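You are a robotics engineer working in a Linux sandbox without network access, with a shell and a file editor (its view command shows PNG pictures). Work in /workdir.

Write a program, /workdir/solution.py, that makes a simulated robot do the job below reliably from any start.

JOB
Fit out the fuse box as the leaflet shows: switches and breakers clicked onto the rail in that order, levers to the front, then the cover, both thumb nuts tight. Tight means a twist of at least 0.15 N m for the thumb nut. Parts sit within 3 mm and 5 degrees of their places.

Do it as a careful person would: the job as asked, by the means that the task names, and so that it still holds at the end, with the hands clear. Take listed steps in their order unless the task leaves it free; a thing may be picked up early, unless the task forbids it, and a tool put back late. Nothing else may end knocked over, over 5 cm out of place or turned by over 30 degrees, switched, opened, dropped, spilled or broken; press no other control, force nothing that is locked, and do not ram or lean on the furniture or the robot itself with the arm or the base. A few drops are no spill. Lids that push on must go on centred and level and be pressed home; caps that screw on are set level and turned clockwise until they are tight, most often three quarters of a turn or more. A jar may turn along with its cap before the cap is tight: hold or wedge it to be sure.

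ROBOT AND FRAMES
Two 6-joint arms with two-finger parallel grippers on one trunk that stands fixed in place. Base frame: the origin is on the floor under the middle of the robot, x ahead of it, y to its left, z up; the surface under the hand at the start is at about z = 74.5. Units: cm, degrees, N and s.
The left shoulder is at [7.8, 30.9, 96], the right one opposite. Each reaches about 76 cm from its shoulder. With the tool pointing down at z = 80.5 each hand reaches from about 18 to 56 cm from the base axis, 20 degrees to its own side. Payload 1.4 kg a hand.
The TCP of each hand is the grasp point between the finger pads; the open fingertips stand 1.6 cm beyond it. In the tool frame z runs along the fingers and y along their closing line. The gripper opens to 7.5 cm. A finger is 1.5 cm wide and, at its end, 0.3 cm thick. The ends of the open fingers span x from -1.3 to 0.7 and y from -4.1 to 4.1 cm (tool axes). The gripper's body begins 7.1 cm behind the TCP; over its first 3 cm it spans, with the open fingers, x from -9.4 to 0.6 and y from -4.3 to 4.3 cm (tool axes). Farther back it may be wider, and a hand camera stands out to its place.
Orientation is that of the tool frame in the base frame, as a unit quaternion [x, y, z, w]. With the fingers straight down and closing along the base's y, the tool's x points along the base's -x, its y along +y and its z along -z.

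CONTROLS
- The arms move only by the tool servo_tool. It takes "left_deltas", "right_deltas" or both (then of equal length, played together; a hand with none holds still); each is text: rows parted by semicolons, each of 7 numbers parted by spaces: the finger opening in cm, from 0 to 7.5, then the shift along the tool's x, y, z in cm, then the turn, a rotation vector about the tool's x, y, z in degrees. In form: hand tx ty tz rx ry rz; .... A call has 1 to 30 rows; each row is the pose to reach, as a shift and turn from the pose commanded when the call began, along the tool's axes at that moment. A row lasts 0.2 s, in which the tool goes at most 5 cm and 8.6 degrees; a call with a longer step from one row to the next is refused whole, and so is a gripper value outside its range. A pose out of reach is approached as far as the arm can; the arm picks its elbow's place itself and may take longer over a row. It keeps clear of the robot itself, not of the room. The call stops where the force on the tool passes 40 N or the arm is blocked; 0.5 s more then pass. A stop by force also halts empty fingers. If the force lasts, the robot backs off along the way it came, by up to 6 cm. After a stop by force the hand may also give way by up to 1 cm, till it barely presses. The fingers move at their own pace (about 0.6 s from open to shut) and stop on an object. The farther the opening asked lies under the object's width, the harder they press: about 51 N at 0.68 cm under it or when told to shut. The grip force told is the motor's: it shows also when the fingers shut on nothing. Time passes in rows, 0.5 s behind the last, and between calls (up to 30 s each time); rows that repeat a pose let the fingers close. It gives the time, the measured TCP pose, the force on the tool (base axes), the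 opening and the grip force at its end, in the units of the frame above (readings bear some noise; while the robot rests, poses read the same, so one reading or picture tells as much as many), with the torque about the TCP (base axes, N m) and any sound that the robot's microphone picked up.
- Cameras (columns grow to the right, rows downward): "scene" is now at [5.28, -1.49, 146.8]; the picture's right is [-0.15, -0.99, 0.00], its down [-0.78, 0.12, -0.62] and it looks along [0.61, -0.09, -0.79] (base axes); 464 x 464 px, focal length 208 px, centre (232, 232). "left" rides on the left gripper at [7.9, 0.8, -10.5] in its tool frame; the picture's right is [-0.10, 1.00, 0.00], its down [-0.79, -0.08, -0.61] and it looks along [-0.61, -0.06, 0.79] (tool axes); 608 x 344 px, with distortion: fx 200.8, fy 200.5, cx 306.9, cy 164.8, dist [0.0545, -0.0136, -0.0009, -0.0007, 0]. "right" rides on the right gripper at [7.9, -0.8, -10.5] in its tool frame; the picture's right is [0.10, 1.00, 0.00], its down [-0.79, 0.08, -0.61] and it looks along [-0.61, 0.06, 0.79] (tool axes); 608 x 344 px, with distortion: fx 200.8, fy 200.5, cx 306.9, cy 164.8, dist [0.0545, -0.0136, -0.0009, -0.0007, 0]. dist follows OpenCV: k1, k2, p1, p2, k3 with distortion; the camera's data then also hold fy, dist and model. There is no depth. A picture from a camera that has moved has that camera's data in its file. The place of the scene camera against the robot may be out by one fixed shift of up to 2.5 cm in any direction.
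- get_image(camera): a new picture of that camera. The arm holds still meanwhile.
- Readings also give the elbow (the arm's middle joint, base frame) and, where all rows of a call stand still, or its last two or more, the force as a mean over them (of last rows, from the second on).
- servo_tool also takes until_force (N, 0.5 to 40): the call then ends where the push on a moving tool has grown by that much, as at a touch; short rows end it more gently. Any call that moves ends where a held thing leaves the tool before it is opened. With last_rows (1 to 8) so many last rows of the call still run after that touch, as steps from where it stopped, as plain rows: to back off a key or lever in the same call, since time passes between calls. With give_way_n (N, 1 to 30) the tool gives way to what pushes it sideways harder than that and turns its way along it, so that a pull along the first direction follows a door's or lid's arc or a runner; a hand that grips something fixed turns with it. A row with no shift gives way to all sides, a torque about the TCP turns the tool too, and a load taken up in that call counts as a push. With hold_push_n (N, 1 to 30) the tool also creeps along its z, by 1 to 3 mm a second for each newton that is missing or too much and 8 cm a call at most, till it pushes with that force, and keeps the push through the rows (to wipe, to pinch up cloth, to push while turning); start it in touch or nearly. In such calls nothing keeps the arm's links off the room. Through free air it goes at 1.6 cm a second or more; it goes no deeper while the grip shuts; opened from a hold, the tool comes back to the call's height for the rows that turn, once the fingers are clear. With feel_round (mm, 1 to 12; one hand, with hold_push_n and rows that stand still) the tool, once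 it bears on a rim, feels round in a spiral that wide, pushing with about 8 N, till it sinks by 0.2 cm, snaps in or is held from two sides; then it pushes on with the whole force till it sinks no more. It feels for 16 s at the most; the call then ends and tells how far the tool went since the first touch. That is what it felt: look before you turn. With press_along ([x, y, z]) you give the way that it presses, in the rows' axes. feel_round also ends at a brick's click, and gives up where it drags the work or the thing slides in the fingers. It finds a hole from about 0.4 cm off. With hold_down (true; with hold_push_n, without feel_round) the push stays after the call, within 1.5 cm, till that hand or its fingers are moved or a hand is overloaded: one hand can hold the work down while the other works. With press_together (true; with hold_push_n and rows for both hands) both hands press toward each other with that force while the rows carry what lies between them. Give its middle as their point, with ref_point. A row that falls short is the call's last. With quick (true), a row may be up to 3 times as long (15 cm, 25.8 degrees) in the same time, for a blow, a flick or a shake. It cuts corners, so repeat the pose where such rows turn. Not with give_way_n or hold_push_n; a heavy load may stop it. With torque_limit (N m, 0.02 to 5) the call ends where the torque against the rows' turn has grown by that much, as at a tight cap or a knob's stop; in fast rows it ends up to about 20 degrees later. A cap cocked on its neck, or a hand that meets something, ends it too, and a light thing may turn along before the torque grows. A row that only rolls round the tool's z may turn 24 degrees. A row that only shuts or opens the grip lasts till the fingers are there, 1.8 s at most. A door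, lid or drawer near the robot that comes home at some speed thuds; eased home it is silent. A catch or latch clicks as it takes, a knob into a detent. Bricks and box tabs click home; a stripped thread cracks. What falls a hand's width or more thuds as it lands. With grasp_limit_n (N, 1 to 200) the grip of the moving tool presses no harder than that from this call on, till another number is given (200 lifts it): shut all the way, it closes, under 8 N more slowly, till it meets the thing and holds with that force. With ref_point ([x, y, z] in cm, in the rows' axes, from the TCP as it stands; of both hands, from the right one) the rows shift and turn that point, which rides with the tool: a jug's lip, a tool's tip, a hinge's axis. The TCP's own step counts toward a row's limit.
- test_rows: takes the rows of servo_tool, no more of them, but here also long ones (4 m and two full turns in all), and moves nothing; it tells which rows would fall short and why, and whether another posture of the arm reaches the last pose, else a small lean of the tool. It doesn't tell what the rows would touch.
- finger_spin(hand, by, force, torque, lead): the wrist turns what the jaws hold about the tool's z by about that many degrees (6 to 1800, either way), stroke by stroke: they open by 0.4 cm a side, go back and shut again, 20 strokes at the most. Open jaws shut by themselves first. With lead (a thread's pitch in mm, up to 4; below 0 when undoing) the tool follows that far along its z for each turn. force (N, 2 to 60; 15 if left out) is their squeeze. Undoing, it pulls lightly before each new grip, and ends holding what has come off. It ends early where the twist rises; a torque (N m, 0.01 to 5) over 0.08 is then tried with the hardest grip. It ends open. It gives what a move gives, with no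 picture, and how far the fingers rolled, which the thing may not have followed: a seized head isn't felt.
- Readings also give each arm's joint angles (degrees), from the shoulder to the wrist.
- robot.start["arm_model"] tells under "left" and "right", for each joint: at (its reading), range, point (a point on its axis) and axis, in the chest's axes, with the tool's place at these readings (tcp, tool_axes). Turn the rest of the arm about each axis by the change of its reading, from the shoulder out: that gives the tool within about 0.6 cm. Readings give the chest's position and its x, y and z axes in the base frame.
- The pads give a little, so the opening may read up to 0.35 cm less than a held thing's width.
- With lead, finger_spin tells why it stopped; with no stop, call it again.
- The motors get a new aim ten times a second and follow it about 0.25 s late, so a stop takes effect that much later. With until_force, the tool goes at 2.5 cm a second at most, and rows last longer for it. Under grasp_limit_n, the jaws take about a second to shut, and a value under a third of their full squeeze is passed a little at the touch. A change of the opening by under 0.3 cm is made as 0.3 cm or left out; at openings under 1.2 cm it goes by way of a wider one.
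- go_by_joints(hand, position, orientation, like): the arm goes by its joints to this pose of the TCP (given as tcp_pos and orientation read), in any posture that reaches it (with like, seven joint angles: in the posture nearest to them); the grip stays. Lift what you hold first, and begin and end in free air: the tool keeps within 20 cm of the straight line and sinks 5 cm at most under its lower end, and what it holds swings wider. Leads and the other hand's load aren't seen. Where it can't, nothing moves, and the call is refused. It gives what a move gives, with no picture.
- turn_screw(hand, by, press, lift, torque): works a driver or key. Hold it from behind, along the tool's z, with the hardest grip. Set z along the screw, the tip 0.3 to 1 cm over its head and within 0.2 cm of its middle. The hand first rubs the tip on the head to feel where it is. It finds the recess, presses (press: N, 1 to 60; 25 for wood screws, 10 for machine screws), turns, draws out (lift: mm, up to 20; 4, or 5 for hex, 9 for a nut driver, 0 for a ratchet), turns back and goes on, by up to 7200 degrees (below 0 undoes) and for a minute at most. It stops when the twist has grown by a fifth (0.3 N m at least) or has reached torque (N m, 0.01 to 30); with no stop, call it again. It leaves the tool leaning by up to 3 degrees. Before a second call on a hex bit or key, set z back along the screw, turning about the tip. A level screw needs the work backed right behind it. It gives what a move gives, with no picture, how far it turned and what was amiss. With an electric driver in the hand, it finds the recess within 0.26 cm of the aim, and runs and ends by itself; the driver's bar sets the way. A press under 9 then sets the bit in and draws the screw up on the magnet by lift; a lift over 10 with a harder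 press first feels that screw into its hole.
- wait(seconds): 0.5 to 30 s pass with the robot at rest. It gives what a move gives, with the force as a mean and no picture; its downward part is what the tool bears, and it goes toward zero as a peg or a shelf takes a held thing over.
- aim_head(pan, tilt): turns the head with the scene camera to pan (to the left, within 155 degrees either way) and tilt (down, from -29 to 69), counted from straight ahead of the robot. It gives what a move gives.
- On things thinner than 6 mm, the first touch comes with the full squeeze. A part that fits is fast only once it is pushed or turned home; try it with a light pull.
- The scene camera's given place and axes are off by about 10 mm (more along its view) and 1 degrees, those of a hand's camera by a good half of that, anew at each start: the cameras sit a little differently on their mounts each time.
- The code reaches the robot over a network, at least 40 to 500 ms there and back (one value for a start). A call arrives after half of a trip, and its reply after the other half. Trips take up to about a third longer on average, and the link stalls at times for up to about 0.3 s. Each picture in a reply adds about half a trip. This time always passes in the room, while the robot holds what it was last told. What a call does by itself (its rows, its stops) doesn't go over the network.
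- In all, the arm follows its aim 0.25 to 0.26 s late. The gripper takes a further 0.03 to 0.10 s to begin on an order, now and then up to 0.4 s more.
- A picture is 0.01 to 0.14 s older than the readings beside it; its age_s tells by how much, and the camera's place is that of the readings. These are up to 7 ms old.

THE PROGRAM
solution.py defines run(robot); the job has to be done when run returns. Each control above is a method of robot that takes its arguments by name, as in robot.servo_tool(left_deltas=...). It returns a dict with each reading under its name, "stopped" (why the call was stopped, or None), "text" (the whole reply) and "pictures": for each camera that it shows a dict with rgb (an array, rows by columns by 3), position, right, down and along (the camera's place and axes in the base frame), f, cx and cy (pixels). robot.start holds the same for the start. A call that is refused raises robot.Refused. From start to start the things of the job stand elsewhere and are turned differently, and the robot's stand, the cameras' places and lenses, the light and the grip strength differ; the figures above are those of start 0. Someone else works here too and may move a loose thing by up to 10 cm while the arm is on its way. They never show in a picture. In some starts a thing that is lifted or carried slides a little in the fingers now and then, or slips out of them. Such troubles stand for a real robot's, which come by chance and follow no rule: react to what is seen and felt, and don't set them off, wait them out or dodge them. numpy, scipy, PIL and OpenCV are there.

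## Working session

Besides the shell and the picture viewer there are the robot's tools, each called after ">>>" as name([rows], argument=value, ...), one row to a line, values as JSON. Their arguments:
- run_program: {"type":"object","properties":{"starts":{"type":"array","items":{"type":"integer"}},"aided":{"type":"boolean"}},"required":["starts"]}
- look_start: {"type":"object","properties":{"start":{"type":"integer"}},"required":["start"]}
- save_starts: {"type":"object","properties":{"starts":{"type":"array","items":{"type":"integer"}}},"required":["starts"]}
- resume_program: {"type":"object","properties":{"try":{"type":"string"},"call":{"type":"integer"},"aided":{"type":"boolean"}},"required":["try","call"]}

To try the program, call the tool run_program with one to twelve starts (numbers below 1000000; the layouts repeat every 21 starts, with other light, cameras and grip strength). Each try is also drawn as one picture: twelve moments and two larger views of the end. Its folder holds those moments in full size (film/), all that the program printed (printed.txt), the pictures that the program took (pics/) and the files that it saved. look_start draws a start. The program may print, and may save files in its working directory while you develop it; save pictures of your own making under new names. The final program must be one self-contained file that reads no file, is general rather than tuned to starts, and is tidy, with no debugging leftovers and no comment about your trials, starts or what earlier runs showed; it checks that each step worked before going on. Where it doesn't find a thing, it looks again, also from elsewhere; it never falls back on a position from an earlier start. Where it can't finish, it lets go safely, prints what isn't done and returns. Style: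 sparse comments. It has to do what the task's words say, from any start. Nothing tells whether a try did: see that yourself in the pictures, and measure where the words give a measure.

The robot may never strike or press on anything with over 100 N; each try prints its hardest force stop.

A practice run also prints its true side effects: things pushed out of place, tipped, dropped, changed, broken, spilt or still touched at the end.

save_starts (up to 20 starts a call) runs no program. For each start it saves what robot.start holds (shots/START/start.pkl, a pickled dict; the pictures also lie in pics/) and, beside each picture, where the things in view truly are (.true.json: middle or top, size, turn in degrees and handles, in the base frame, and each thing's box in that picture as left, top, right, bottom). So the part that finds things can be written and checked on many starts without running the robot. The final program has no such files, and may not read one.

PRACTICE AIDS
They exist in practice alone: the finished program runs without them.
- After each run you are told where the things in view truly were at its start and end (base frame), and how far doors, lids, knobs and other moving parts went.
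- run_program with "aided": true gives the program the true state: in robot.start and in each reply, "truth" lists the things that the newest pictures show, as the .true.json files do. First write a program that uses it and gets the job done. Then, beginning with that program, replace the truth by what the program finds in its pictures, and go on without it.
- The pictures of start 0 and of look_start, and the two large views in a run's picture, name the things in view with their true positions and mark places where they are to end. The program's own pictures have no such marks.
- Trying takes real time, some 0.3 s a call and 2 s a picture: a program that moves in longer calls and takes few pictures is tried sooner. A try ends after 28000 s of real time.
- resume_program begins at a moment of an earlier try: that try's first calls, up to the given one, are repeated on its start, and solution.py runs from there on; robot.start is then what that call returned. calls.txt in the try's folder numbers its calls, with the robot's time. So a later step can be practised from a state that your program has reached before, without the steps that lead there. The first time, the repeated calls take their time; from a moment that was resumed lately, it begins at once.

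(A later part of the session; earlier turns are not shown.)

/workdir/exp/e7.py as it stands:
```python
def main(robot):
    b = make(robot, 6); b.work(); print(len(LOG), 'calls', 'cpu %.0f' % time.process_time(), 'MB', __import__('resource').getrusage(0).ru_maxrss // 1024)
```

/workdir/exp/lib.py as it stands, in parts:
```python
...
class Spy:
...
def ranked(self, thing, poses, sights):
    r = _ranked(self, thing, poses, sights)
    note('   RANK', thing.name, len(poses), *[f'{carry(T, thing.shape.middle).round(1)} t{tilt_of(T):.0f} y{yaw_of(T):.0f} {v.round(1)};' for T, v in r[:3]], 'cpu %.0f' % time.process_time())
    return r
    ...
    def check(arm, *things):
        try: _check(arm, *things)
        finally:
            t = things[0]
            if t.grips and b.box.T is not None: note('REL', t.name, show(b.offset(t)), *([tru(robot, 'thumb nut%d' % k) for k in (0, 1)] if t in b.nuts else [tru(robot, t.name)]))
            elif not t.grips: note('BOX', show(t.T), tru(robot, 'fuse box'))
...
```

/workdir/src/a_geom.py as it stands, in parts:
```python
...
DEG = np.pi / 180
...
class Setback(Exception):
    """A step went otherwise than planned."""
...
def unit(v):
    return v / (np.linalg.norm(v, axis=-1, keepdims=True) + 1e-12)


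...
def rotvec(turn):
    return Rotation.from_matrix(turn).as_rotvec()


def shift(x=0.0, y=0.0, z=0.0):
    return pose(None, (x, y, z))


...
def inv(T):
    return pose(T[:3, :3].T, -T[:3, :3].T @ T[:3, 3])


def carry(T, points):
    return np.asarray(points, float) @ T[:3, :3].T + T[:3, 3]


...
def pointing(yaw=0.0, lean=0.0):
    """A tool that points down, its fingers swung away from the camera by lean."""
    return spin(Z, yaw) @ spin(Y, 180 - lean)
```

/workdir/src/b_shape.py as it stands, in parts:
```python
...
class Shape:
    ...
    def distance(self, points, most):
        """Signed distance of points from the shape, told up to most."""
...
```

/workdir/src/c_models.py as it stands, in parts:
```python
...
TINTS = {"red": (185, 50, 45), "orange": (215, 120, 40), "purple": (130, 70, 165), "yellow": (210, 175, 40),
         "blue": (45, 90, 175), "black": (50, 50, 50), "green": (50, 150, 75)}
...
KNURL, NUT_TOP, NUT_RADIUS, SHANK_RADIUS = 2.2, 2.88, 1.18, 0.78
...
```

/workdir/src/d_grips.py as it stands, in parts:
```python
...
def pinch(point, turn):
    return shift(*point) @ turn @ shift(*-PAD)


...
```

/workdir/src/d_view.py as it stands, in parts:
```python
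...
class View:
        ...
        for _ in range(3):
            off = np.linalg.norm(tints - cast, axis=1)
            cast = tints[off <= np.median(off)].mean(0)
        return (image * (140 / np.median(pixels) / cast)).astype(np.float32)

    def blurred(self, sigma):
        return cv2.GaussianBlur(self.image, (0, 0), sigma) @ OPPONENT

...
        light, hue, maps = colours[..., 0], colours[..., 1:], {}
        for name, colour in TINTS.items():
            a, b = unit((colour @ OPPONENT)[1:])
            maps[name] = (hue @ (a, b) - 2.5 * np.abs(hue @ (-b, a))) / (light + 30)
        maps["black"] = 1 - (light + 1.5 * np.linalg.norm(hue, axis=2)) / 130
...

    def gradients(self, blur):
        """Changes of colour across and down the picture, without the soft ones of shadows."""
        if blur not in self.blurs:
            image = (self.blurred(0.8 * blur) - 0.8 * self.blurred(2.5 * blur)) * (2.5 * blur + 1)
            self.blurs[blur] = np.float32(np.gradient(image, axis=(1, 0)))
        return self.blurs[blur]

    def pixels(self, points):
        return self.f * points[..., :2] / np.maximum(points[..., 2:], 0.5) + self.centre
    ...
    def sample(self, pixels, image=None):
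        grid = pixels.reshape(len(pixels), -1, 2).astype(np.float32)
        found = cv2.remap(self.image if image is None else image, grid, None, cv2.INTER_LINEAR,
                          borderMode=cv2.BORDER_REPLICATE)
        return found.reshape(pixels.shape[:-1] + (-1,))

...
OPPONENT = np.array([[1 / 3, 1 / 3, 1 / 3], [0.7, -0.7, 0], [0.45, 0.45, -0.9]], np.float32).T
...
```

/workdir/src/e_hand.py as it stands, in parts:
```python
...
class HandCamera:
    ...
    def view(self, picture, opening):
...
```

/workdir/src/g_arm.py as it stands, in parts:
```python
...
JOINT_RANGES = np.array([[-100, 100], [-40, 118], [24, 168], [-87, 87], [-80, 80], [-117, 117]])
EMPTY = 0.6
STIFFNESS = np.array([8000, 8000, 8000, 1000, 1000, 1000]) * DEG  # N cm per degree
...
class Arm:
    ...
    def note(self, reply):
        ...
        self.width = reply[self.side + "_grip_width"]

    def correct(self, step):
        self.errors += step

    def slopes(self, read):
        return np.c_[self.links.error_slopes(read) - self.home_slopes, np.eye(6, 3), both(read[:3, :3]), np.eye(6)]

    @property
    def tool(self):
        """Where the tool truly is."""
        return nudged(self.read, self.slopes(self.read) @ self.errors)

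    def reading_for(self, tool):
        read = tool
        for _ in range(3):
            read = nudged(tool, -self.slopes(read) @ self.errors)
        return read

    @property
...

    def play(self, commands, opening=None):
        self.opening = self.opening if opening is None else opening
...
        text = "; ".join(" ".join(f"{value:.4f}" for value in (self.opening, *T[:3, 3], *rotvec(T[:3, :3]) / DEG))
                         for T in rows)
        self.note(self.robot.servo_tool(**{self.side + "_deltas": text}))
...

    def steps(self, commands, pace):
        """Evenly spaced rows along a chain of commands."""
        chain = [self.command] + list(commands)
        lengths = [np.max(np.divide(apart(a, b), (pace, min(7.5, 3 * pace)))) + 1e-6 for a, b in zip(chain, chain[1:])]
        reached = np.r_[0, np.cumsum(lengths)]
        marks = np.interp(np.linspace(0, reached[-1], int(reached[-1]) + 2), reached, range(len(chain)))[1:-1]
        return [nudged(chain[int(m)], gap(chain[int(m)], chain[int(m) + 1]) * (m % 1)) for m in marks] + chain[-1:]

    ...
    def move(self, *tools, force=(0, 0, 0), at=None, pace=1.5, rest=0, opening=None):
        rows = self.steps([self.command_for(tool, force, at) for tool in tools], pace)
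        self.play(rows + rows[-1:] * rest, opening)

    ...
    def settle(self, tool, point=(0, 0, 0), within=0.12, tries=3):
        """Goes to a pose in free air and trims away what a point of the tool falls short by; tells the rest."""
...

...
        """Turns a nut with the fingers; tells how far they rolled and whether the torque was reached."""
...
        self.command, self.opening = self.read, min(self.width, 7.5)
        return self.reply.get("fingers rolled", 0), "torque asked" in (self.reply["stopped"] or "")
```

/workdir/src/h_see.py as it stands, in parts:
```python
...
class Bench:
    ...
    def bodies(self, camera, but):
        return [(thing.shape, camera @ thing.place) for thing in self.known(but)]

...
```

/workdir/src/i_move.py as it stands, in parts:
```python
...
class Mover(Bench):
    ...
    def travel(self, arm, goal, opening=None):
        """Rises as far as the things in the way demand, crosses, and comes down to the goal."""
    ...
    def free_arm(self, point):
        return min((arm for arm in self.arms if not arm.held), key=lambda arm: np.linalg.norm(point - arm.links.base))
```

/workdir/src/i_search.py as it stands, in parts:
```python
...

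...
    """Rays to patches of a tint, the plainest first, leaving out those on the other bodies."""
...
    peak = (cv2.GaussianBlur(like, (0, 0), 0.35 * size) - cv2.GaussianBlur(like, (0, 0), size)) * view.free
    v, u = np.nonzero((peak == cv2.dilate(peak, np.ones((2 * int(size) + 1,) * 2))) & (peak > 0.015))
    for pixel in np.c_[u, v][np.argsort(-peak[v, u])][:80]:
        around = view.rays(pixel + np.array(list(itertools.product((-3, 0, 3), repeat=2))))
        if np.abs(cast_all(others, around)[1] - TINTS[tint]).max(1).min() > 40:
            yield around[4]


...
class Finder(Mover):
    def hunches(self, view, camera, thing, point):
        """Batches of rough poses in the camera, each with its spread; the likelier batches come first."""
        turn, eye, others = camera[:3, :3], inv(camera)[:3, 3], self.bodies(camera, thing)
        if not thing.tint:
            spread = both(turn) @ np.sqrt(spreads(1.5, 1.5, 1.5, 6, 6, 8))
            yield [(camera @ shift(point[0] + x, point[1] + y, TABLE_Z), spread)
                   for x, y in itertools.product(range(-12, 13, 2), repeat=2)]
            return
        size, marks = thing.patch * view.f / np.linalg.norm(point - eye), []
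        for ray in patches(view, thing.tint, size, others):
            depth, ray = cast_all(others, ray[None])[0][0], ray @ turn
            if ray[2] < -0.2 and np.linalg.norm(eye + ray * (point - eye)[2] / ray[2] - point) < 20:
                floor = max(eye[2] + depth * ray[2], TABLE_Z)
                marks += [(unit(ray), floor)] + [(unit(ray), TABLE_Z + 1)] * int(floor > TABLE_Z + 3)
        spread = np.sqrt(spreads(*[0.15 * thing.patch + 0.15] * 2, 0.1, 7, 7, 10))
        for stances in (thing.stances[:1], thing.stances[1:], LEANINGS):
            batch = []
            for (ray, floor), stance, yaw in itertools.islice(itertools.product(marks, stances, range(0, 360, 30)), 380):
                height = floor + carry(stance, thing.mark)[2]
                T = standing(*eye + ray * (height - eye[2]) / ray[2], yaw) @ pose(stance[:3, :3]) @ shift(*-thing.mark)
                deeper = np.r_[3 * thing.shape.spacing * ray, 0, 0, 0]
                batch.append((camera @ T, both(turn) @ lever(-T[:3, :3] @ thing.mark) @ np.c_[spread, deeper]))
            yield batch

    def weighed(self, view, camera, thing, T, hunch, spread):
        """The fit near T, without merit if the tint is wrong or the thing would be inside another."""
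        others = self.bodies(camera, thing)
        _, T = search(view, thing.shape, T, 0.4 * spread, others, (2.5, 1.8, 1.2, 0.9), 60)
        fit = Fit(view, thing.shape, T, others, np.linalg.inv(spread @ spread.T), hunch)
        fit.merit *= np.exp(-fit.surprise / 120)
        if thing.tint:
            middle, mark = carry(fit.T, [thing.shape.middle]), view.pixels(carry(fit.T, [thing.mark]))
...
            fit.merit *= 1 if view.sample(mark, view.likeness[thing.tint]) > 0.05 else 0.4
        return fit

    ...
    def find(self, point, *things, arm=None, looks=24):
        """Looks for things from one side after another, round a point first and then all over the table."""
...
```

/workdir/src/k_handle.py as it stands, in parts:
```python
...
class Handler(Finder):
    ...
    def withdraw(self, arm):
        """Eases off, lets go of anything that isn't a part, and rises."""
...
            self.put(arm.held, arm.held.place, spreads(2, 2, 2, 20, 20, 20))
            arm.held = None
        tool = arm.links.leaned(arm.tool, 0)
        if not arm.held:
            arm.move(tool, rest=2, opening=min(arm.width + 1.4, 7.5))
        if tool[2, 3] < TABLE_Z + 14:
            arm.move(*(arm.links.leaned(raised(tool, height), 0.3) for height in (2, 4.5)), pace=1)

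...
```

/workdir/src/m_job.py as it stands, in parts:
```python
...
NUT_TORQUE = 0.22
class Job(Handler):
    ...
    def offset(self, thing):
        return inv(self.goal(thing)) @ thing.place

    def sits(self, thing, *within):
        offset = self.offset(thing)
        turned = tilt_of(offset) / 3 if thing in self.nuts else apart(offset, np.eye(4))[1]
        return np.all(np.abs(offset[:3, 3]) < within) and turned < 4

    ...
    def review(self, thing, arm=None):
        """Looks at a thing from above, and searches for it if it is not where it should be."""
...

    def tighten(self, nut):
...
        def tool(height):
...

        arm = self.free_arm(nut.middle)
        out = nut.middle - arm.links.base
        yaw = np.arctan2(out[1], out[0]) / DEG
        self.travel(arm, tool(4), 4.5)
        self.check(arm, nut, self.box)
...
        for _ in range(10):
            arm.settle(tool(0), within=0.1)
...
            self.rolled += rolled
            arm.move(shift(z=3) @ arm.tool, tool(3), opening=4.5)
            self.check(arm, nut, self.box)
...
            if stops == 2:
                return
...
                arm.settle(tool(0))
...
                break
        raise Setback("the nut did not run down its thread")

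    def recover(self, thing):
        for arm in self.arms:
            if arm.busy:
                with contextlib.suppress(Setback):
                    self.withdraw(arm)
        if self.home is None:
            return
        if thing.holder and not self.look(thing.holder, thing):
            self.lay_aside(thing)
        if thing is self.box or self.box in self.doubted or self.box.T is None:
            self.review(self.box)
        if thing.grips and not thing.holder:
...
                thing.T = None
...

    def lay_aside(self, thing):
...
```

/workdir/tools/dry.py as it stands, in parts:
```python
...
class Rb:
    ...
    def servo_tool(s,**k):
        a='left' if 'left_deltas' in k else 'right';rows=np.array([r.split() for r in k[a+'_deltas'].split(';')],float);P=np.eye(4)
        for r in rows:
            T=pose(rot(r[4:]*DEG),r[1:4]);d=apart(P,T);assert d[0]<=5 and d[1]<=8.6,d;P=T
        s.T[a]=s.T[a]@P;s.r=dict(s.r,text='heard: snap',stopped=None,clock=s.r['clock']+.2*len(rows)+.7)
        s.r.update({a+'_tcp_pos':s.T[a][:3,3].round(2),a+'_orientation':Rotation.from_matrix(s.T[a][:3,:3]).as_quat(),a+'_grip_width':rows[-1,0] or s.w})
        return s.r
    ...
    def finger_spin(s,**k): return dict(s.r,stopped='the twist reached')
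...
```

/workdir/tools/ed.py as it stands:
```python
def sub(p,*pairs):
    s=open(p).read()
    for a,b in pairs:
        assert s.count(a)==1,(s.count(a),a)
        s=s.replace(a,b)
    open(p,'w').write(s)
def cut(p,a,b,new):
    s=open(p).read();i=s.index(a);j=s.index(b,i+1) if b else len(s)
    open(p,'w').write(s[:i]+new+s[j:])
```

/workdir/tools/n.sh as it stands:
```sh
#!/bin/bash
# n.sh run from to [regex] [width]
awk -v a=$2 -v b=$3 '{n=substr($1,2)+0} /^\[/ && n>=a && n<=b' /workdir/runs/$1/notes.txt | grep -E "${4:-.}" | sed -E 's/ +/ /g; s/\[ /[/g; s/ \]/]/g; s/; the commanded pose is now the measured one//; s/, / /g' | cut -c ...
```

View /workdir/v/a.png

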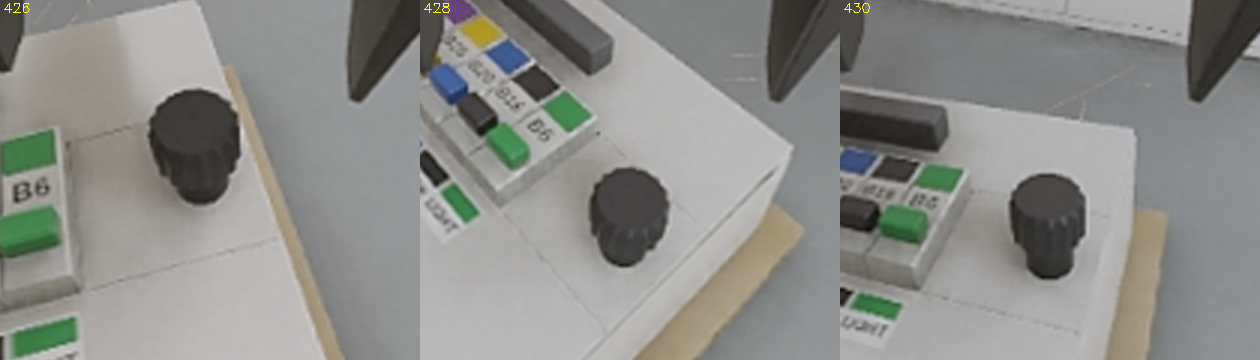

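```bash
cd /workdir && tools/n.sh 015_start11 392 410 'REL|servo' 200 | sed -E 's/box \[[^]]*\] -?[0-9]+//g'; tools/n.sh 015_start11 50 75 'REL|SETB|NOFIT red|RANK red' 200
cat > /tmp/p.py <<'E'
exec(open('tools/ed.py').read())
sub('src/i_search.py',
('''@functools.lru_cache(32)
def likeness(view, tint):
    """How much each pixel has of one of the tints, where it has no more of another."""
    colours = view.blurred(1.0)
    light, hue, maps = colours[..., 0], colours[..., 1:], {}
    for name, colour in TINTS.items():
        a, b = unit((colour @ OPPONENT)[1:])
        maps[name] = (hue @ (a, b) - 2.5 * np.abs(hue @ (-b, a))) / (light + 30)
    maps["black"] = 1 - (light + 1.5 * np.linalg.norm(hue, axis=2)) / 130
    return np.where(maps[tint] >= np.max(list(maps.values()), axis=0), maps[tint].clip(0), 0).astype(np.float32)


def patches(view, like, size, tint, others):
    """Rays to patches of a tint, the plainest first, leaving out those on the other bodies."""
''','''def patches(view, tint, size, others):
    """Rays to patches of a tint, the plainest first, leaving out those on the other bodies."""
    like = view.likeness[tint]
'''),
('patches(view, likeness(view, thing.tint), size, thing.tint, others)','patches(view, thing.tint, size, others)'),
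('view.sample(mark, likeness(view, thing.tint))','view.sample(mark, view.likeness[thing.tint])'),
('''            fit.merit *= all(shape.distance(carry(inv(at), middle), 1) > 0.3 for shape, at in others)
''','''            room = min(shape.distance(carry(inv(at), middle), 1)[0] for shape, at in others)
            fit.merit *= room > (-0.1 if thing in self.nuts else 0.3)
'''))
sub('src/d_view.py',
('''    def gradients(self, blur):''','''    @functools.cached_property
    def likeness(self):
        """How much each pixel has of each tint, where it has no more of another."""
        colours = self.blurred(1.0)
        light, hue, maps = colours[..., 0], colours[..., 1:], {}
        for name, colour in TINTS.items():
            a, b = unit((colour @ OPPONENT)[1:])
            maps[name] = (hue @ (a, b) - 2.5 * np.abs(hue @ (-b, a))) / (light + 30)
        maps["black"] = 1 - (light + 1.5 * np.linalg.norm(hue, axis=2)) / 130
        most = np.max(list(maps.values()), axis=0).clip(0)
        return {name: np.float32(like * (like >= most)) for name, like in maps.items()}

    def gradients(self, blur):'''))
cut('src/g_arm.py','    def play(self','    def steps(','''    @property
    def dropped(self):
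        return self.held and (self.width < EMPTY or "left the tool" in (self.reply["stopped"] or ""))

    def play(self, commands, opening=None):
        self.opening = self.opening if opening is None else opening
        rows = [inv(self.command) @ T for T in commands[:30]]
        text = "; ".join(" ".join(f"{value:.4f}" for value in (self.opening, *T[:3, 3], *rotvec(T[:3, :3]) / DEG))
                         for T in rows)
        self.note(self.robot.servo_tool(**{self.side + "_deltas": text}))
        fell_short = self.reply["stopped"] or "as far as the arm can" in self.reply["text"]
        self.command = self.read if fell_short else commands[len(rows) - 1]
        if self.reply["stopped"] or self.dropped:
            raise Setback(f"the {self.held.name} left the fingers" if self.dropped else self.reply["stopped"])
        if commands[30:]:
            self.play(self.steps(commands[30:31], 4.5) + commands[31:])

''')
sub('src/g_arm.py',('EMPTY = 0.4','EMPTY = 0.6'),
('''        self.note(self.robot.finger_spin(hand=self.side, by=degrees, torque=torque, lead=float(np.sign(degrees))))''',
'''        self.note(self.robot.finger_spin(hand=self.side, by=degrees, force=squeeze, torque=torque, lead=0.8 * np.sign(degrees).item()))'''),
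('def twist(self, degrees, torque):','def twist(self, degrees, torque, squeeze):'))
sub('src/k_handle.py',('if arm.held and arm.width < EMPTY:','if arm.dropped:'))
cut('src/m_job.py','    def tighten(self','    def recover(','''    def tighten(self, nut):
        """Turns until the torque has been reached twice at the foot of the thread; backs off if it binds before."""
        def tool(height):
            height += KNURL + np.clip(self.offset(nut)[2, 3], 0, 0.7)
            return self.box.T @ pinch(self.seats[nut][:3, 3] + height * Z, pointing(yaw))

        arm = self.free_arm(nut.middle)
        out = nut.middle - arm.links.base
        yaw = np.arctan2(out[1], out[0]) / DEG
        self.travel(arm, tool(4), 4.5)
        self.check(arm, nut, self.box)
        stops = jams = 0
        for _ in range(10):
            arm.settle(tool(0), within=0.1)
            rolled, stopped = arm.twist(720, NUT_TORQUE, 30 if stops else 18)
            self.rolled += rolled
            arm.move(shift(z=3) @ arm.tool, tool(3), opening=4.5)
            self.check(arm, nut, self.box)
            down = self.offset(nut)[2, 3] < (0.32 if self.rolled > 1440 else 0.08)
            stops += stopped and down
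            jams = jams + 1 if stopped and not down else 0
            if stops == 2:
                return
            if jams == 3:
                arm.settle(tool(0))
                arm.twist(-360, 2 * NUT_TORQUE, 30)
                break
        raise Setback("the nut did not run down its thread")

''')
sub('src/m_job.py',('''        if thing.grips and not thing.holder:
            self.find(thing.last_seen, thing)
''','''        if thing.grips and not thing.holder:
            if thing.T is not None and not self.sits(thing, 0.4, 0.4, 0.9):
                thing.T = None
            self.review(thing)
'''))
sub('exp/e7.py',("time.process_time())","time.process_time(), 'MB', __import__('resource').getrusage(0).ru_maxrss // 1024)"))
E
python3 /tmp/p.py; tools/b.sh e7
```

```text
[393] servo r t=746.4 [45.1 -41.16 87.08] F [-2.9 1.1 -0.9] g 4.39 0.1 
[394] servo r t=747.9 [45.19 -41.19 83.19] F [-0.5 -0.5 -0.3] g 4.39 0.1 
[395] REL thumb nut [5.77 -48.81 -6.71 0.02 -0.28 58.84] TRUE [5.96 -36.81 2.3] yaw -5.0 tilt 0  TRUE [4.24 -43.68 2.1] yaw -72.0 tilt 90 
[396] servo r t=750.3 [45.12 -41.03 79.87] F [-0.8 -0.1 0.9] g 4.39 0.0 
[397] servo r t=751.6 [45.12 -41.05 79.59] F [-0.6 0.6 -0.2] g 4.39 0.1 
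[398] REL thumb nut [5.74 -48.8 -6.72 0.04 -0.26 58.92] TRUE [5.96 -36.81 2.3] yaw -5.0 tilt 0  TRUE [4.24 -43.68 2.1] yaw -72.0 tilt 90 
[399] servo r t=753.4 [45.22 -41.08 79.32] F [0.3 0.2 0.4] g 4.39 0.1 
[400] servo r t=754.7 [45.24 -41.22 78.01] F [-0.9 0.0 -0.2] g 4.39 0.1 
[401] servo r t=756.0 [44.94 -40.97 77.74] F [-0.7 -0.6 0.4] g 4.39 0.0 
[402] servo r t=757.4 [44.98 -40.95 77.74] F [0.41 -0.29 0.52] g 2.23 59.0 
[403] servo r t=759.1 [44.73 -40.87 79.61] F [-0.5 0.4 -0.4] g 2.23 58.7 
[404] REL thumb nut [5.5 -48.68 -4.88 0.34 0.28 58.95] TRUE [5.76 -36.71 4.2] yaw -5.0 tilt 0  TRUE [-12.87 -49.88 1.2] yaw -65.0 tilt 90 
[405] servo r t=763.0 [44.65 -40.94 87.3] F [0.8 0.3 -0.5] g 2.23 59.1 
[406] servo r t=768.6 [37.75 9.1 89.06] F [0.8 1.2 0.7] g 2.23 58.6 
[407] REL thumb nut [0.12 -0.03 4.2 0.19 0.93 -0.03] TRUE [-0.09 11.9 13.1] yaw 161.0 tilt 1  TRUE [-12.87 -49.88 1.2] yaw -65.0 tilt 90 
[408] servo r t=771.0 [37.93 9.21 86.7] F [-1.2 -2.1 -0.8] g 2.23 58.7 
[409] servo r t=772.3 [37.92 9.14 86.4] F [0.6 -0.7 1.0] g 2.23 58.8 
[410] servo r t=773.5 [37.84 9.09 86.4] F [-0.9 -0.2 0.2] g 2.23 58.9 
[52] RANK red part 3 [58.6 27.8 79.1] t0 y6 [1.2]; cpu 192
[54] RANK red part 6 [58.3 28.1 79.1] t1 y7 [1.2 1.6]; cpu 194
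[56] REL red part [20.59 25.11 -1.05 0.13 0.23 4.82] TRUE [20.15 31.35 4.8] yaw 5.0 tilt 0 box [38.4 -4.] 1
[60] REL red part [20.57 25.04 -1.02 0.12 0.25 4.66] TRUE [20.15 31.35 4.8] yaw 5.0 tilt 0 box [38.4 -4.] 1
[66] REL red part [20.97 24.76 1.11 -1.8 -3.16 5.03] TRUE [20.25 31.25 6.9] yaw 5.0 tilt 4 box [38.4 -4.] 1
[70] REL red part [0.28 -0.85 8.2 -0.38 -0.36 0.1] TRUE [0.2 5.5 13.9] yaw 0.0 tilt 0 box [38.4 -4.] 1
[74] REL red part [-0.06 -0.78 3.42 0.27 -0.13 -0.22] TRUE [-0.1 5.6 9.1] yaw 0.0 tilt 1 box [38.4 -4.] 1
```

>>> run_program(starts=[8,1,18,5], aided=true)

```text
start 8: the program ran to its end; ended at 755 s after 445 calls; force stops 0; side effects: none; picture: runs/016_start8/film.png
truly, at the start (base frame, cm): fuse box cover middle [48.5, -35.5, 77.5], turned -90.0 degrees; red main switch middle [53.6, 35.2, 79.3], turned -91.0 degrees; orange safety switch middle [53.8, 50.2, 79.3], turned -91.0 degrees; purple breaker middle [42.1, 39.8, 79.3], turned -91.0 degrees; yellow breaker middle [42.2, 51.3, 79.3], turned -91.0 degrees; blue breaker middle [53.7, 42.7, 79.3], turned -91.0 degrees; black breaker middle [42.0, 34.3, 79.3], turned -91.0 degrees; green breaker middle [42.1, 45.6, 79.3], turned -91.0 degrees; thumb nut middle [35.9, -31.0, 76.0], turned 133.0 degrees; thumb nut middle [27.4, -39.6, 75.7], turned 164.0 degrees; cover board middle [46.5, -35.5, 75.5], turned -90.0 degrees; breaker board middle [47.9, 42.8, 75.3], turned -91.0 degrees; polishing rag middle [38.2, -82.9, 96.1], its own corners [[24.5, -96.2, 96.1], [50.5, -96.6, 96.1], [51.3, -70.4, 96.1], [25.2, -69.9, 96.1]], 100% lying open
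truly, at the end (base frame, cm): fuse box cover middle [47.8, -1.8, 82.6], turned -90.0 degrees; red main switch middle [47.9, 4.4, 80.2], turned -91.0 degrees; orange safety switch middle [47.9, 0.8, 80.2], turned -91.0 degrees; purple breaker middle [47.8, -1.9, 80.2], turned -91.0 degrees; yellow breaker middle [47.8, -3.7, 80.2], turned -91.0 degrees; blue breaker middle [47.8, -5.5, 80.2], turned -91.0 degrees; black breaker middle [47.8, -7.3, 80.2], turned -91.0 degrees; green breaker middle [47.8, -9.1, 80.2], turned -91.0 degrees; thumb nut middle [36.0, 19.3, 75.9], turned 19.0 degrees; thumb nut middle [27.4, -39.6, 75.7], turned 164.0 degrees; breaker board middle [47.9, 42.8, 75.3], turned -91.0 degrees; cover board middle [47.0, -35.5, 75.5], turned -91.0 degrees; polishing rag middle [38.2, -82.9, 96.1], its own corners [[24.5, -96.2, 96.1], [50.5, -96.6, 96.1], [51.3, -70.4, 96.1], [25.2, -69.9, 96.1]], 100% lying open
truly, parts that move: vice handle turns from 0 (shut) to 4900 (open) degrees: 0 at the start, 0 to 0 on the way, 0 at the end; vice jaw slides from -2 (shut) to 55 (open) mm: -2 at the start, -2 to -2 on the way, -2 at the end
thumb nut, try 1: the fingers did not get round the thumb nut
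thumb nut, try 2: the thumb nut is not where it should be
thumb nut, try 3: the thumb nut is not lined up
thumb nut, try 4: the thumb nut is not lined up
thumb nut, try 5: the thumb nut is not where it should be
thumb nut, try 6: the thumb nut is not lined up
Not done: tighten the first nut; tighten the second nut
445 calls cpu 134 MB 438

start 1: the program ran to its end; ended at 1529 s after 594 calls; force stops 0; side effects: none; picture: runs/016_start1/film.png
truly, at the start (base frame, cm): fuse box cover middle [49.3, -36.0, 77.5], turned -92.0 degrees; red main switch middle [51.6, 36.5, 79.3], turned -91.0 degrees; orange safety switch middle [52.0, 51.5, 79.3], turned -91.0 degrees; purple breaker middle [40.1, 41.3, 79.3], turned -91.0 degrees; yellow breaker middle [40.4, 52.8, 79.3], turned -91.0 degrees; blue breaker middle [51.8, 44.0, 79.3], turned -91.0 degrees; black breaker middle [40.0, 35.8, 79.3], turned -91.0 degrees; green breaker middle [40.3, 47.1, 79.3], turned -91.0 degrees; thumb nut middle [37.6, -30.5, 76.6], turned -171.0 degrees; thumb nut middle [35.0, -42.9, 75.6], turned 179.0 degrees; breaker board middle [46.0, 44.1, 75.3], turned -91.0 degrees; fuse box middle [49.0, -2.5, 78.8], turned -90.0 degrees; cover board middle [47.3, -35.9, 75.5], turned -92.0 degrees
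truly, at the end (base frame, cm): fuse box cover middle [48.2, -2.0, 82.6], turned -91.0 degrees; red main switch middle [48.3, 4.2, 80.2], turned -91.0 degrees; orange safety switch middle [48.2, 0.6, 80.2], turned -91.0 degrees; purple breaker middle [48.2, -2.1, 80.2], turned -91.0 degrees; yellow breaker middle [48.1, -3.9, 80.2], turned -91.0 degrees; blue breaker middle [48.1, -5.7, 80.2], turned -91.0 degrees; black breaker middle [48.1, -7.5, 80.2], turned -91.0 degrees; green breaker middle [48.0, -9.3, 80.2], turned -91.0 degrees; thumb nut middle [47.9, -13.9, 83.4], turned -81.0 degrees; thumb nut middle [48.4, 9.7, 83.4], turned -166.0 degrees; breaker board middle [46.0, 44.1, 75.3], turned -91.0 degrees; cover board middle [47.4, -36.0, 75.5], turned -92.0 degrees; polishing rag middle [38.2, -82.9, 96.1], its own corners [[24.5, -96.2, 96.1], [50.5, -96.6, 96.1], [51.3, -70.4, 96.1], [25.2, -69.9, 96.1]], 100% lying open
truly, parts that move: vice handle turns from 0 (shut) to 4900 (open) degrees: 0 at the start, 0 to 0 on the way, 0 at the end; vice jaw slides from -2 (shut) to 55 (open) mm: -2 at the start, -2 to -2 on the way, -2 at the end
thumb nut, try 1: the thumb nut is not where it should be
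thumb nut, try 2: stopped in row 3 (right hand): the arm was blocked; the commanded pose is now the measured one
thumb nut, try 3: stopped in row 4 (right hand): the arm was blocked; the commanded pose is now the measured one
thumb nut, try 4: the fingers did not get round the thumb nut
thumb nut, try 5: the fingers did not get round the thumb nut
The fuse box is fitted out.
594 calls cpu 226 MB 526

start 18: the program ran to its end; ended at 1257 s after 557 calls; force stops 0; side effects: none; picture: runs/016_start18/film.png
truly, at the start (base frame, cm): fuse box cover middle [53.5, -50.5, 77.5], turned -90.0 degrees; red main switch middle [60.0, 22.3, 79.3], turned -87.0 degrees; orange safety switch middle [59.3, 37.3, 79.3], turned -87.0 degrees; purple breaker middle [48.2, 26.3, 79.3], turned -87.0 degrees; yellow breaker middle [47.7, 37.7, 79.3], turned -87.0 degrees; blue breaker middle [59.7, 29.8, 79.3], turned -87.0 degrees; black breaker middle [48.5, 20.8, 79.3], turned -87.0 degrees; green breaker middle [48.0, 32.0, 79.3], turned -87.0 degrees; thumb nut middle [43.0, -45.5, 76.8], turned -90.0 degrees; thumb nut middle [38.0, -56.9, 75.7], turned 52.0 degrees; fuse box middle [54.0, -17.5, 78.8], turned -90.0 degrees; breaker board middle [53.9, 29.5, 75.3], turned -87.0 degrees; cover board middle [51.5, -50.5, 75.5], turned -90.0 degrees; vice handle middle [59.3, 69.0, 77.7], turned to 0.0 degrees (shut 0.0, open 4900.0)
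truly, at the end (base frame, cm): fuse box cover middle [54.5, -15.9, 82.6], turned -92.0 degrees; red main switch middle [54.8, -9.6, 80.2], turned -92.0 degrees; orange safety switch middle [54.6, -13.2, 80.2], turned -92.0 degrees; purple breaker middle [54.5, -15.9, 80.2], turned -92.0 degrees; yellow breaker middle [54.4, -17.7, 80.2], turned -92.0 degrees; blue breaker middle [54.4, -19.5, 80.2], turned -92.0 degrees; black breaker middle [54.3, -21.3, 80.2], turned -92.0 degrees; green breaker middle [54.2, -23.1, 80.2], turned -92.0 degrees; thumb nut middle [55.0, -4.1, 83.4], turned -139.0 degrees; thumb nut middle [54.0, -27.7, 83.4], turned 121.0 degrees; cover board middle [51.5, -50.5, 75.5], turned -90.0 degrees; breaker board middle [53.8, 29.5, 75.3], turned -87.0 degrees
truly, parts that move: vice handle turns from 0 (shut) to 4900 (open) degrees: 0 at the start, 0 to 0 on the way, 0 at the end; vice jaw slides from -2 (shut) to 55 (open) mm: -2 at the start, -2 to -2 on the way, -2 at the end
The fuse box is fitted out.
557 calls cpu 152 MB 507

start 5: the program ran to its end; ended at 1334 s after 529 calls; force stops 0; side effects: none; picture: runs/016_start5/film.png
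truly, at the start (base frame, cm): fuse box cover middle [53.5, -40.5, 77.5], turned -90.0 degrees; red main switch middle [58.5, 31.8, 79.3], turned -91.0 degrees; orange safety switch middle [58.7, 46.8, 79.3], turned -91.0 degrees; purple breaker middle [47.0, 36.5, 79.3], turned -91.0 degrees; yellow breaker middle [47.1, 48.0, 79.3], turned -91.0 degrees; blue breaker middle [58.6, 39.3, 79.3], turned -91.0 degrees; black breaker middle [46.9, 31.0, 79.3], turned -91.0 degrees; green breaker middle [47.0, 42.3, 79.3], turned -91.0 degrees; thumb nut middle [43.0, -35.5, 76.8], turned -90.0 degrees; thumb nut middle [43.0, -45.5, 76.8], turned -90.0 degrees; cover board middle [51.5, -40.5, 75.5], turned -90.0 degrees; breaker board middle [52.8, 39.4, 75.3], turned -91.0 degrees
truly, at the end (base frame, cm): fuse box cover middle [53.3, -5.8, 82.6], turned -91.0 degrees; red main switch middle [53.3, 0.4, 80.2], turned -91.0 degrees; orange safety switch middle [53.2, -3.2, 80.2], turned -91.0 degrees; purple breaker middle [53.2, -5.9, 80.2], turned -91.0 degrees; yellow breaker middle [53.1, -7.7, 80.2], turned -91.0 degrees; blue breaker middle [53.1, -9.5, 80.2], turned -91.0 degrees; black breaker middle [53.1, -11.3, 80.2], turned -91.0 degrees; green breaker middle [53.0, -13.1, 80.2], turned -91.0 degrees; thumb nut middle [52.9, -17.7, 83.4], turned -60.0 degrees; thumb nut middle [53.4, 5.9, 83.4], turned -138.0 degrees; cover board middle [51.5, -40.5, 75.5], turned -90.0 degrees; breaker board middle [52.8, 39.4, 75.3], turned -91.0 degrees
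truly, parts that move: vice handle turns from 0 (shut) to 4900 (open) degrees: 0 at the start, 0 to 0 on the way, 0 at the end; vice jaw slides from -2 (shut) to 55 (open) mm: -2 at the start, -2 to -2 on the way, -2 at the end
The fuse box is fitted out.
529 calls cpu 156 MB 484
```

```bash
cd /workdir && cat > tools/nn.sh <<'E'
#!/bin/bash
/workdir/tools/n.sh $1 $2 $3 "$4" 400 | sed -E 's/box \[[^]]*\] -?[0-9]+//g; s/w2.4 at //g; s/thumb nut//; s/chg.*//; s/ t=[0-9.]+//; s/\. / /g; s/\.\]/]/g' | cut -c1-${5:-190}
E
chmod +x tools/nn.sh; tools/nn.sh 016_start8 310 440 'PLAN thumb|SETBACK|RANK|REL|NOFIT thumb' | head -70
```

```text
[311] REL  [-11.56 -51.24 -6.01 -56.82 73.28 59.93] TRUE [-2.5 -28.85 1.5] yaw 224.0 tilt 106  TRUE [-10.85 -37.6 1.2] yaw 255.0 tilt 90 
[313] REL  [-11.62 -51.21 -6 -57.03 74 59.67] TRUE [-2.5 -28.85 1.5] yaw 224.0 tilt 106  TRUE [-10.85 -37.6 1.2] yaw 255.0 tilt 90 
[316] SETBACK the fingers did not get round the 
[322] RANK  31 [27.8 -28.2 75.8] t85 y-106 [2]; [27.3 -28.7 75.8] t15 y-89 [0.4]; [27.1 -28.8 75.7] t89 y7 [0.3]; cpu 104
[324] RANK  31 [28.2 -28.1 75.7] t85 y-106 [2 2.3]; [28.1 -28.6 75.9] t163 y169 [0.2 0.3]; [27.4 -28.7 75.9] t90 y7 [0.3 0]; cpu 107
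[324] PLAN  r [28 -29 76] z[0.1 0.4 -0.9] m4.4 c2.6 > r [27 24 76] z[0.2 0.4 -0.9] m1.7 c2.4 > l [27 24 76] z[0.2 0.4 -0.9] m5.0 c2.4 > l [39 11 84] z[-0.2 -0.8 -0.5] m5.4 c1.7 27 2.1s
[327] REL  [-10.11 -36.71 -6.31 78.19 60.09 -80.01] TRUE [-10.35 -25.98 1.2] yaw 256.0 tilt 90  TRUE [-10.85 -37.6 1.2] yaw 255.0 tilt 90 
[329] REL  [-10.09 -36.7 -6.28 78.74 61.44 -79.67] TRUE [-10.35 -25.98 1.2] yaw 256.0 tilt 90  TRUE [-10.85 -37.6 1.2] yaw 255.0 tilt 90 
[335] REL  [-10.19 -36.58 -4.03 79.17 62.01 -79.54] TRUE [-10.45 -25.99 3.4] yaw 256.0 tilt 90  TRUE [-10.85 -37.6 1.2] yaw 255.0 tilt 90 
[335] PLAN  r [27 24 77] z[0.2 0.4 -0.9] m1.5 c1.0 > l [27 24 76] z[0.2 0.4 -0.9] m5.0 c2.4 > l [39 11 84] z[-0.2 -0.8 -0.5] m5.4 c1.7 38 2.3s
[345] PLAN  l [27 23 77] z[0.2 0.4 -0.9] m5.0 c1.1 > l [40 11 84] z[-0.2 -0.8 -0.5] m5.4 c1.7 8 1.7s
[350] REL  [-11.16 15.04 -6.04 87.57 51.17 -91.99] TRUE [-11.75 25.7 1.2] yaw 241.0 tilt 90  TRUE [-10.85 -37.6 1.2] yaw 255.0 tilt 90 
[352] REL  [-11.13 14.97 -6.08 88.37 51.46 -91.62] TRUE [-11.75 25.7 1.2] yaw 241.0 tilt 90  TRUE [-10.85 -37.6 1.2] yaw 255.0 tilt 90 
[357] REL  [-11.46 15.32 -3.79 89.42 52.66 -90.86] TRUE [-12.16 25.99 3.6] yaw 241.0 tilt 90  TRUE [-10.85 -37.6 1.2] yaw 255.0 tilt 90 
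[357] PLAN  l [40 11 85] z[-0.2 -0.8 -0.5] m5.1 c1.1 2 1.6s
[361] REL  [-0.07 -0.18 4.53 0.52 1.11 -0.14] TRUE [-0.11 11.9 13.4] yaw -70.0 tilt 1  TRUE [-10.85 -37.6 1.2] yaw 255.0 tilt 90 
[364] REL  [-0.31 -0.05 2.51 -0.31 0.84 -0.25] TRUE [-0.01 11.9 10.7] yaw -71.0 tilt 1  TRUE [-10.85 -37.6 1.2] yaw 255.0 tilt 90 
[369] NOFIT  q0.51/42/x5 q0.62/43/x1 q0.59/40/x0 at [39.39 9.89 83.55 -0.35 0.19 -105.79] 
[369] SETBACK the  is not where it should be
[369] REL  [-0.15 0.1 1.68 -0.02 0.08 0.46] TRUE [0.1 11.7 9.9] yaw -70.0 tilt 0  TRUE [-10.85 -37.6 1.2] yaw 255.0 tilt 90 
[371] PLAN  l [39 10 84] z[-0 -0.9 -0.5] m4.6 c1.2 4 1.5s
[375] REL  [0.38 -0.19 4.42 0.11 0.6 -0.51] TRUE [-0.2 11.4 13.2] yaw -56.0 tilt 1  TRUE [-10.85 -37.6 1.2] yaw 255.0 tilt 90 
[380] REL  [-0.3 -0.07 2.55 -0.02 1.63 -0.08] TRUE [-0.01 11.8 10.7] yaw -55.0 tilt 1  TRUE [-10.85 -37.6 1.2] yaw 255.0 tilt 90 
[385] REL  [-0.4 0.01 2.28 -0.1 -0.52 0.13] TRUE [0.1 11.7 9.9] yaw -55.0 tilt 2  TRUE [-10.85 -37.6 1.2] yaw 255.0 tilt 90 
[385] SETBACK the  is not lined up
[387] PLAN  l [40 11 85] z[-0.2 -0.9 -0.5] m4.9 c1.1 2 1.5s
[391] REL  [0.07 0.02 4.6 0.46 0.37 -0.22] TRUE [-0.01 11.8 13.5] yaw -70.0 tilt 0  TRUE [-10.85 -37.6 1.2] yaw 255.0 tilt 90 
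[394] REL  [0.02 -0.02 1.94 0.19 0.5 -0.21] TRUE [-0.01 11.8 10.7] yaw -70.0 tilt 0  TRUE [-10.85 -37.6 1.2] yaw 255.0 tilt 90 
[397] REL  [-0.29 -0.03 2.29 -0.94 2.81 0.66] TRUE [-0 11.7 10.3] yaw -70.0 tilt 0  TRUE [-10.85 -37.6 1.2] yaw 255.0 tilt 90 
[397] SETBACK the  is not lined up
[399] PLAN  l [40 11 85] z[-0.3 -0.8 -0.5] m5.0 c1.1 2 1.5s
[403] REL  [0.03 -0.03 4.76 0.29 0.15 -0.01] TRUE [-0.01 11.8 13.7] yaw -71.0 tilt 0  TRUE [-10.85 -37.6 1.2] yaw 255.0 tilt 90 
[406] REL  [-0.07 0 2.07 0.12 -0.01 0.01] TRUE [-0.01 11.8 10.7] yaw -71.0 tilt 0  TRUE [-10.85 -37.6 1.2] yaw 255.0 tilt 90 
[408] NOFIT  q0.38/42/x10 q0.55/43/x4 q0.49/43/x0 at [39.33 9.85 83.4 -0.15 -0.01 -106.04] 
[408] SETBACK the  is not where it should be
[408] REL  [-0.07 0.03 1.5 0.22 0.14 0.16] TRUE [-0.01 11.8 10.1] yaw -71.0 tilt 0  TRUE [-10.85 -37.6 1.2] yaw 255.0 tilt 90 
[410] PLAN  l [40 11 85] z[-0.3 -0.8 -0.5] m5.0 c1.1 2 1.5s
[414] REL  [0.07 -0.03 4.62 0.42 0.11 -0.06] TRUE [-0 11.7 13.5] yaw -71.0 tilt 0  TRUE [-10.85 -37.6 1.2] yaw 255.0 tilt 90 
[417] REL  [0.05 -0.08 1.84 0.28 0.08 -0.1] TRUE [-0.1 11.7 10.7] yaw -71.0 tilt 0  TRUE [-10.85 -37.6 1.2] yaw 255.0 tilt 90 
[422] REL  [-0.25 0.02 2.3 -0.12 0.28 -0.22] TRUE [0.1 11.7 10.4] yaw -72.0 tilt 0  TRUE [-10.85 -37.6 1.2] yaw 255.0 tilt 90 
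[422] SETBACK the  is not lined up
```

```bash
cd /workdir && tools/nn.sh 016_start1 330 560 'PLAN thumb|SETBACK|RANK|STEP|NOFIT thumb' 150 | head -50
```

```text
[330] RANK  30 [37.5 -30.7 76.6] t94 y7 [2]; [34.9 -42.9 75.8] t75 y78 [1.5]; [37.9 -30.7 76.2] t12 y-123 [1]; cpu 105
[330] RANK  30 [37.5 -30.7 76.6] t94 y7 [2]; [34.9 -42.9 75.8] t75 y78 [1.5]; [37.9 -30.7 76.2] t12 y-123 [1]; cpu 107
[332] RANK  47 [37.5 -30.7 76.7] t95 y8 [2 2.2]; [37.7 -30.7 76.4] t31 y90 [0.7 1.9]; [37.9 -30.8 76.3] t9 y-123 [1.1 0.9]; cpu 111
[332] RANK  32 [37.5 -30.7 76.7] t95 y8 [1.8 2.2]; [35.3 -42.9 75.9] t75 y78 [1.5 0]; [35.6 -41.7 75.8] t86 y87 [1.3 -0]; cpu 114
[332] STEP fit_nut 
[332] PLAN  r [38 -31 77] z[-0.3 -0 -1] m5.2 c16.5 > r [31 -25 76] z[0 0.1 -1] m4.5 c1.4 > r [31 -25 76] z[0.1 0.4 -0.9] m6.2 c2.4 > r [39 -14 85] z[-
[344] PLAN  r [28 -35 77] z[0 -0.1 -1] m4.5 c0.3 > r [28 -35 76] z[0.1 -0.4 -0.9] m4.4 c2.4 > r [39 -14 85] z[-0.2 0.8 -0.5] m5.9 c1.7 43 2.0s
[354] PLAN  r [28 -35 77] z[0.1 -0.4 -0.9] m4.4 c1.1 > r [39 -14 85] z[-0.2 0.8 -0.5] m5.9 c1.7 3 1.5s
[366] PLAN  r [39 -15 85] z[-0.2 0.8 -0.5] m5.6 c1.1 2 1.5s
[421] STEP fit_nut 
[421] PLAN  r [38 -31 77] z[0.1 0 -1] m7.4 c1.2 > r [31 -24 76] z[-0.1 0.2 -1] m2.7 c2.3 > l [30 -23 76] z[0.2 -0.4 -0.9] m1.1 c3.3 > l [39 10 84] z[-
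[424] NOFIT  q0.10/119/x1 q0.07/120/x5 at [36.09 -30.99 76.86 -7.07 96.28 6.34] 
[424] SETBACK the  is not where it should be
[428] RANK  5 [35 -42.9 75.8] t76 y79 [1.6]; [35.5 -42.8 75.7] t72 y126 [0.5]; [34.8 -41.2 76.1] t72 y33 [0.2]; cpu 136
[430] RANK  8 [35 -43 75.8] t77 y78 [1.6 0.6]; [34.4 -43 75.9] t91 y-106 [-0.1 0.3]; [35.5 -42.8 75.7] t72 y126 [0.4 -0.4]; cpu 140
[432] RANK  34 [34.9 -43 75.8] t76 y79 [1.5 0.6 1.2]; [35.2 -43.3 76] t92 y-109 [-0.1 0.3 0.4]; [34.8 -41.5 75.4] t6 y151 [-0 0.1 0.3]; cpu 144
[432] PLAN  r w1.6 at [35 -44 77] z[0.1 0.3 -1] m7.2 c3.5 > r w1.6 at [28 -26 77] z[-0 -0.1 -1] m8.5 c3.1 > r [27 -28 76] z[0.2 0.4 -0.9] m3.1 c2.3 > 
[436] SETBACK stopped in row 3 (right hand): the arm was blocked
[440] RANK  22 [35.1 -43 75.7] t72 y82 [1.4]; [35.5 -42.5 75.8] t173 y157 [0.8]; [35.4 -42.5 75.4] t1 y69 [0.2]; cpu 151
[442] RANK  10 [35.1 -42.9 75.7] t73 y82 [1.4 0.8]; [35.4 -42.6 75.3] t70 y176 [0.5 0.6]; [35.5 -42.5 75.8] t173 y157 [0.8 -0.1]; cpu 155
[444] RANK  45 [35 -43 75.7] t73 y82 [1.4 0.7 0.8]; [34.4 -42.8 76.4] t59 y-81 [0.4 0.4 0.9]; [35.7 -41.5 75.4] t70 y176 [0.5 0.5 0]; cpu 161
[444] PLAN  r w1.6 at [35 -44 77] z[0 0.3 -1] m7.0 c3.6 > r w1.6 at [28 -26 77] z[-0 -0.1 -1] m8.5 c3.1 > r [27 -28 76] z[0.2 0.4 -0.9] m3.1 c2.3 > r 
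[448] SETBACK stopped in row 4 (right hand): the arm was blocked
[452] RANK  18 [35.1 -42.9 75.7] t73 y81 [1.2]; [35.5 -42.5 75.8] t174 y-50 [0.2]; cpu 168
[454] RANK  12 [35.1 -42.9 75.8] t73 y81 [1.2 0.8]; [34.6 -42.9 76.8] t55 y-91 [0.6 0.9]; [34.6 -41.8 77.4] t40 y-126 [0.2 0.6]; cpu 173
[456] RANK  51 [35 -43 75.8] t74 y81 [1.2 0.8 0.9]; [34.5 -42.8 76.3] t60 y-88 [0.6 0.9 0.8]; [33.9 -42.4 77] t42 y-127 [0.2 0.6 0.6]; cpu 180
[456] PLAN  r [35 -42 77] z[-0 -0.3 -1] m8.3 c2.6 > r [27 23 76] z[0.2 0.4 -0.9] m2.0 c2.2 > l [27 23 76] z[0.2 0.4 -0.9] m5.2 c2.4 > l [39 10 84] z[-
[465] SETBACK the fingers did not get round the 
[470] RANK  16 [35 -43 75.7] t74 y80 [1.3]; [35.4 -42.4 75.9] t171 y-168 [0.6]; cpu 185
[472] RANK  37 [35.1 -43 75.7] t75 y79 [1.2 0.6]; [34.5 -42.9 76.9] t58 y-102 [0.7 0.7]; [35.4 -42.4 75.9] t171 y-168 [0.6 -0.2]; cpu 191
[474] RANK  26 [34.9 -42.9 75.8] t74 y80 [1.2 0.7 1.2]; [34.5 -42.8 76.2] t63 y-99 [0.7 0.8 1.4]; [34.6 -42.9 76.2] t90 y66 [-0 0.5 0.8]; cpu 195
[474] PLAN  r [35 -42 77] z[-0 -0.7 -0.7] m7.3 c2.3 > r [28 -27 77] z[-0.5 0 -0.9] m6.7 c0.6 > r [28 -27 77] z[-0.2 -0 -1] m8.4 c0.1 > r [39 10 85] z[
[483] SETBACK the fingers did not get round the 
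[489] RANK  28 [35 -42.9 75.7] t74 y81 [1.6]; [35.3 -42.4 75.9] t171 y108 [0.9]; [35.5 -42.5 75.2] t6 y70 [0.2]; cpu 201
[491] RANK  38 [35 -42.9 75.7] t74 y81 [1.7 0.6]; [34.4 -42.9 77.2] t53 y-180 [0.5 0.4]; [35.3 -42.4 75.9] t171 y108 [0.9 -0.2]; cpu 206
[493] RANK  22 [34.9 -42.9 75.8] t75 y81 [1.6 0.5 1.1]; [34.4 -42.8 76.4] t90 y67 [0.9 0.6 0.8]; [35 -43 75.3] t83 y101 [1.1 -0.2 0.6]; cpu 209
[493] PLAN  r [35 -42 77] z[-0.1 -0.4 -0.9] m8.3 c2.4 > r [28 24 77] z[0.1 0.8 -0.6] m5.5 c1.1 > l [28 24 77] z[0 -0 -1] m8.3 c0.1 > l [39 10 85] z[-0
[506] PLAN  r [28 24 77] z[0.1 0.8 -0.6] m5.6 c0.8 > l [28 24 77] z[0 -0 -1] m8.3 c0.1 > l [39 10 85] z[-0 -0 -1] m4.8 c0.0 31 1.7s
[517] PLAN  l [28 24 78] z[-0 0 -1] m8.6 c0.1 > l [39 10 85] z[-0 -0 -1] m4.8 c0.0 8 1.5s
[531] PLAN  l [39 10 85] z[-0 0 -1] m4.7 c0.0 1 1.4s
```

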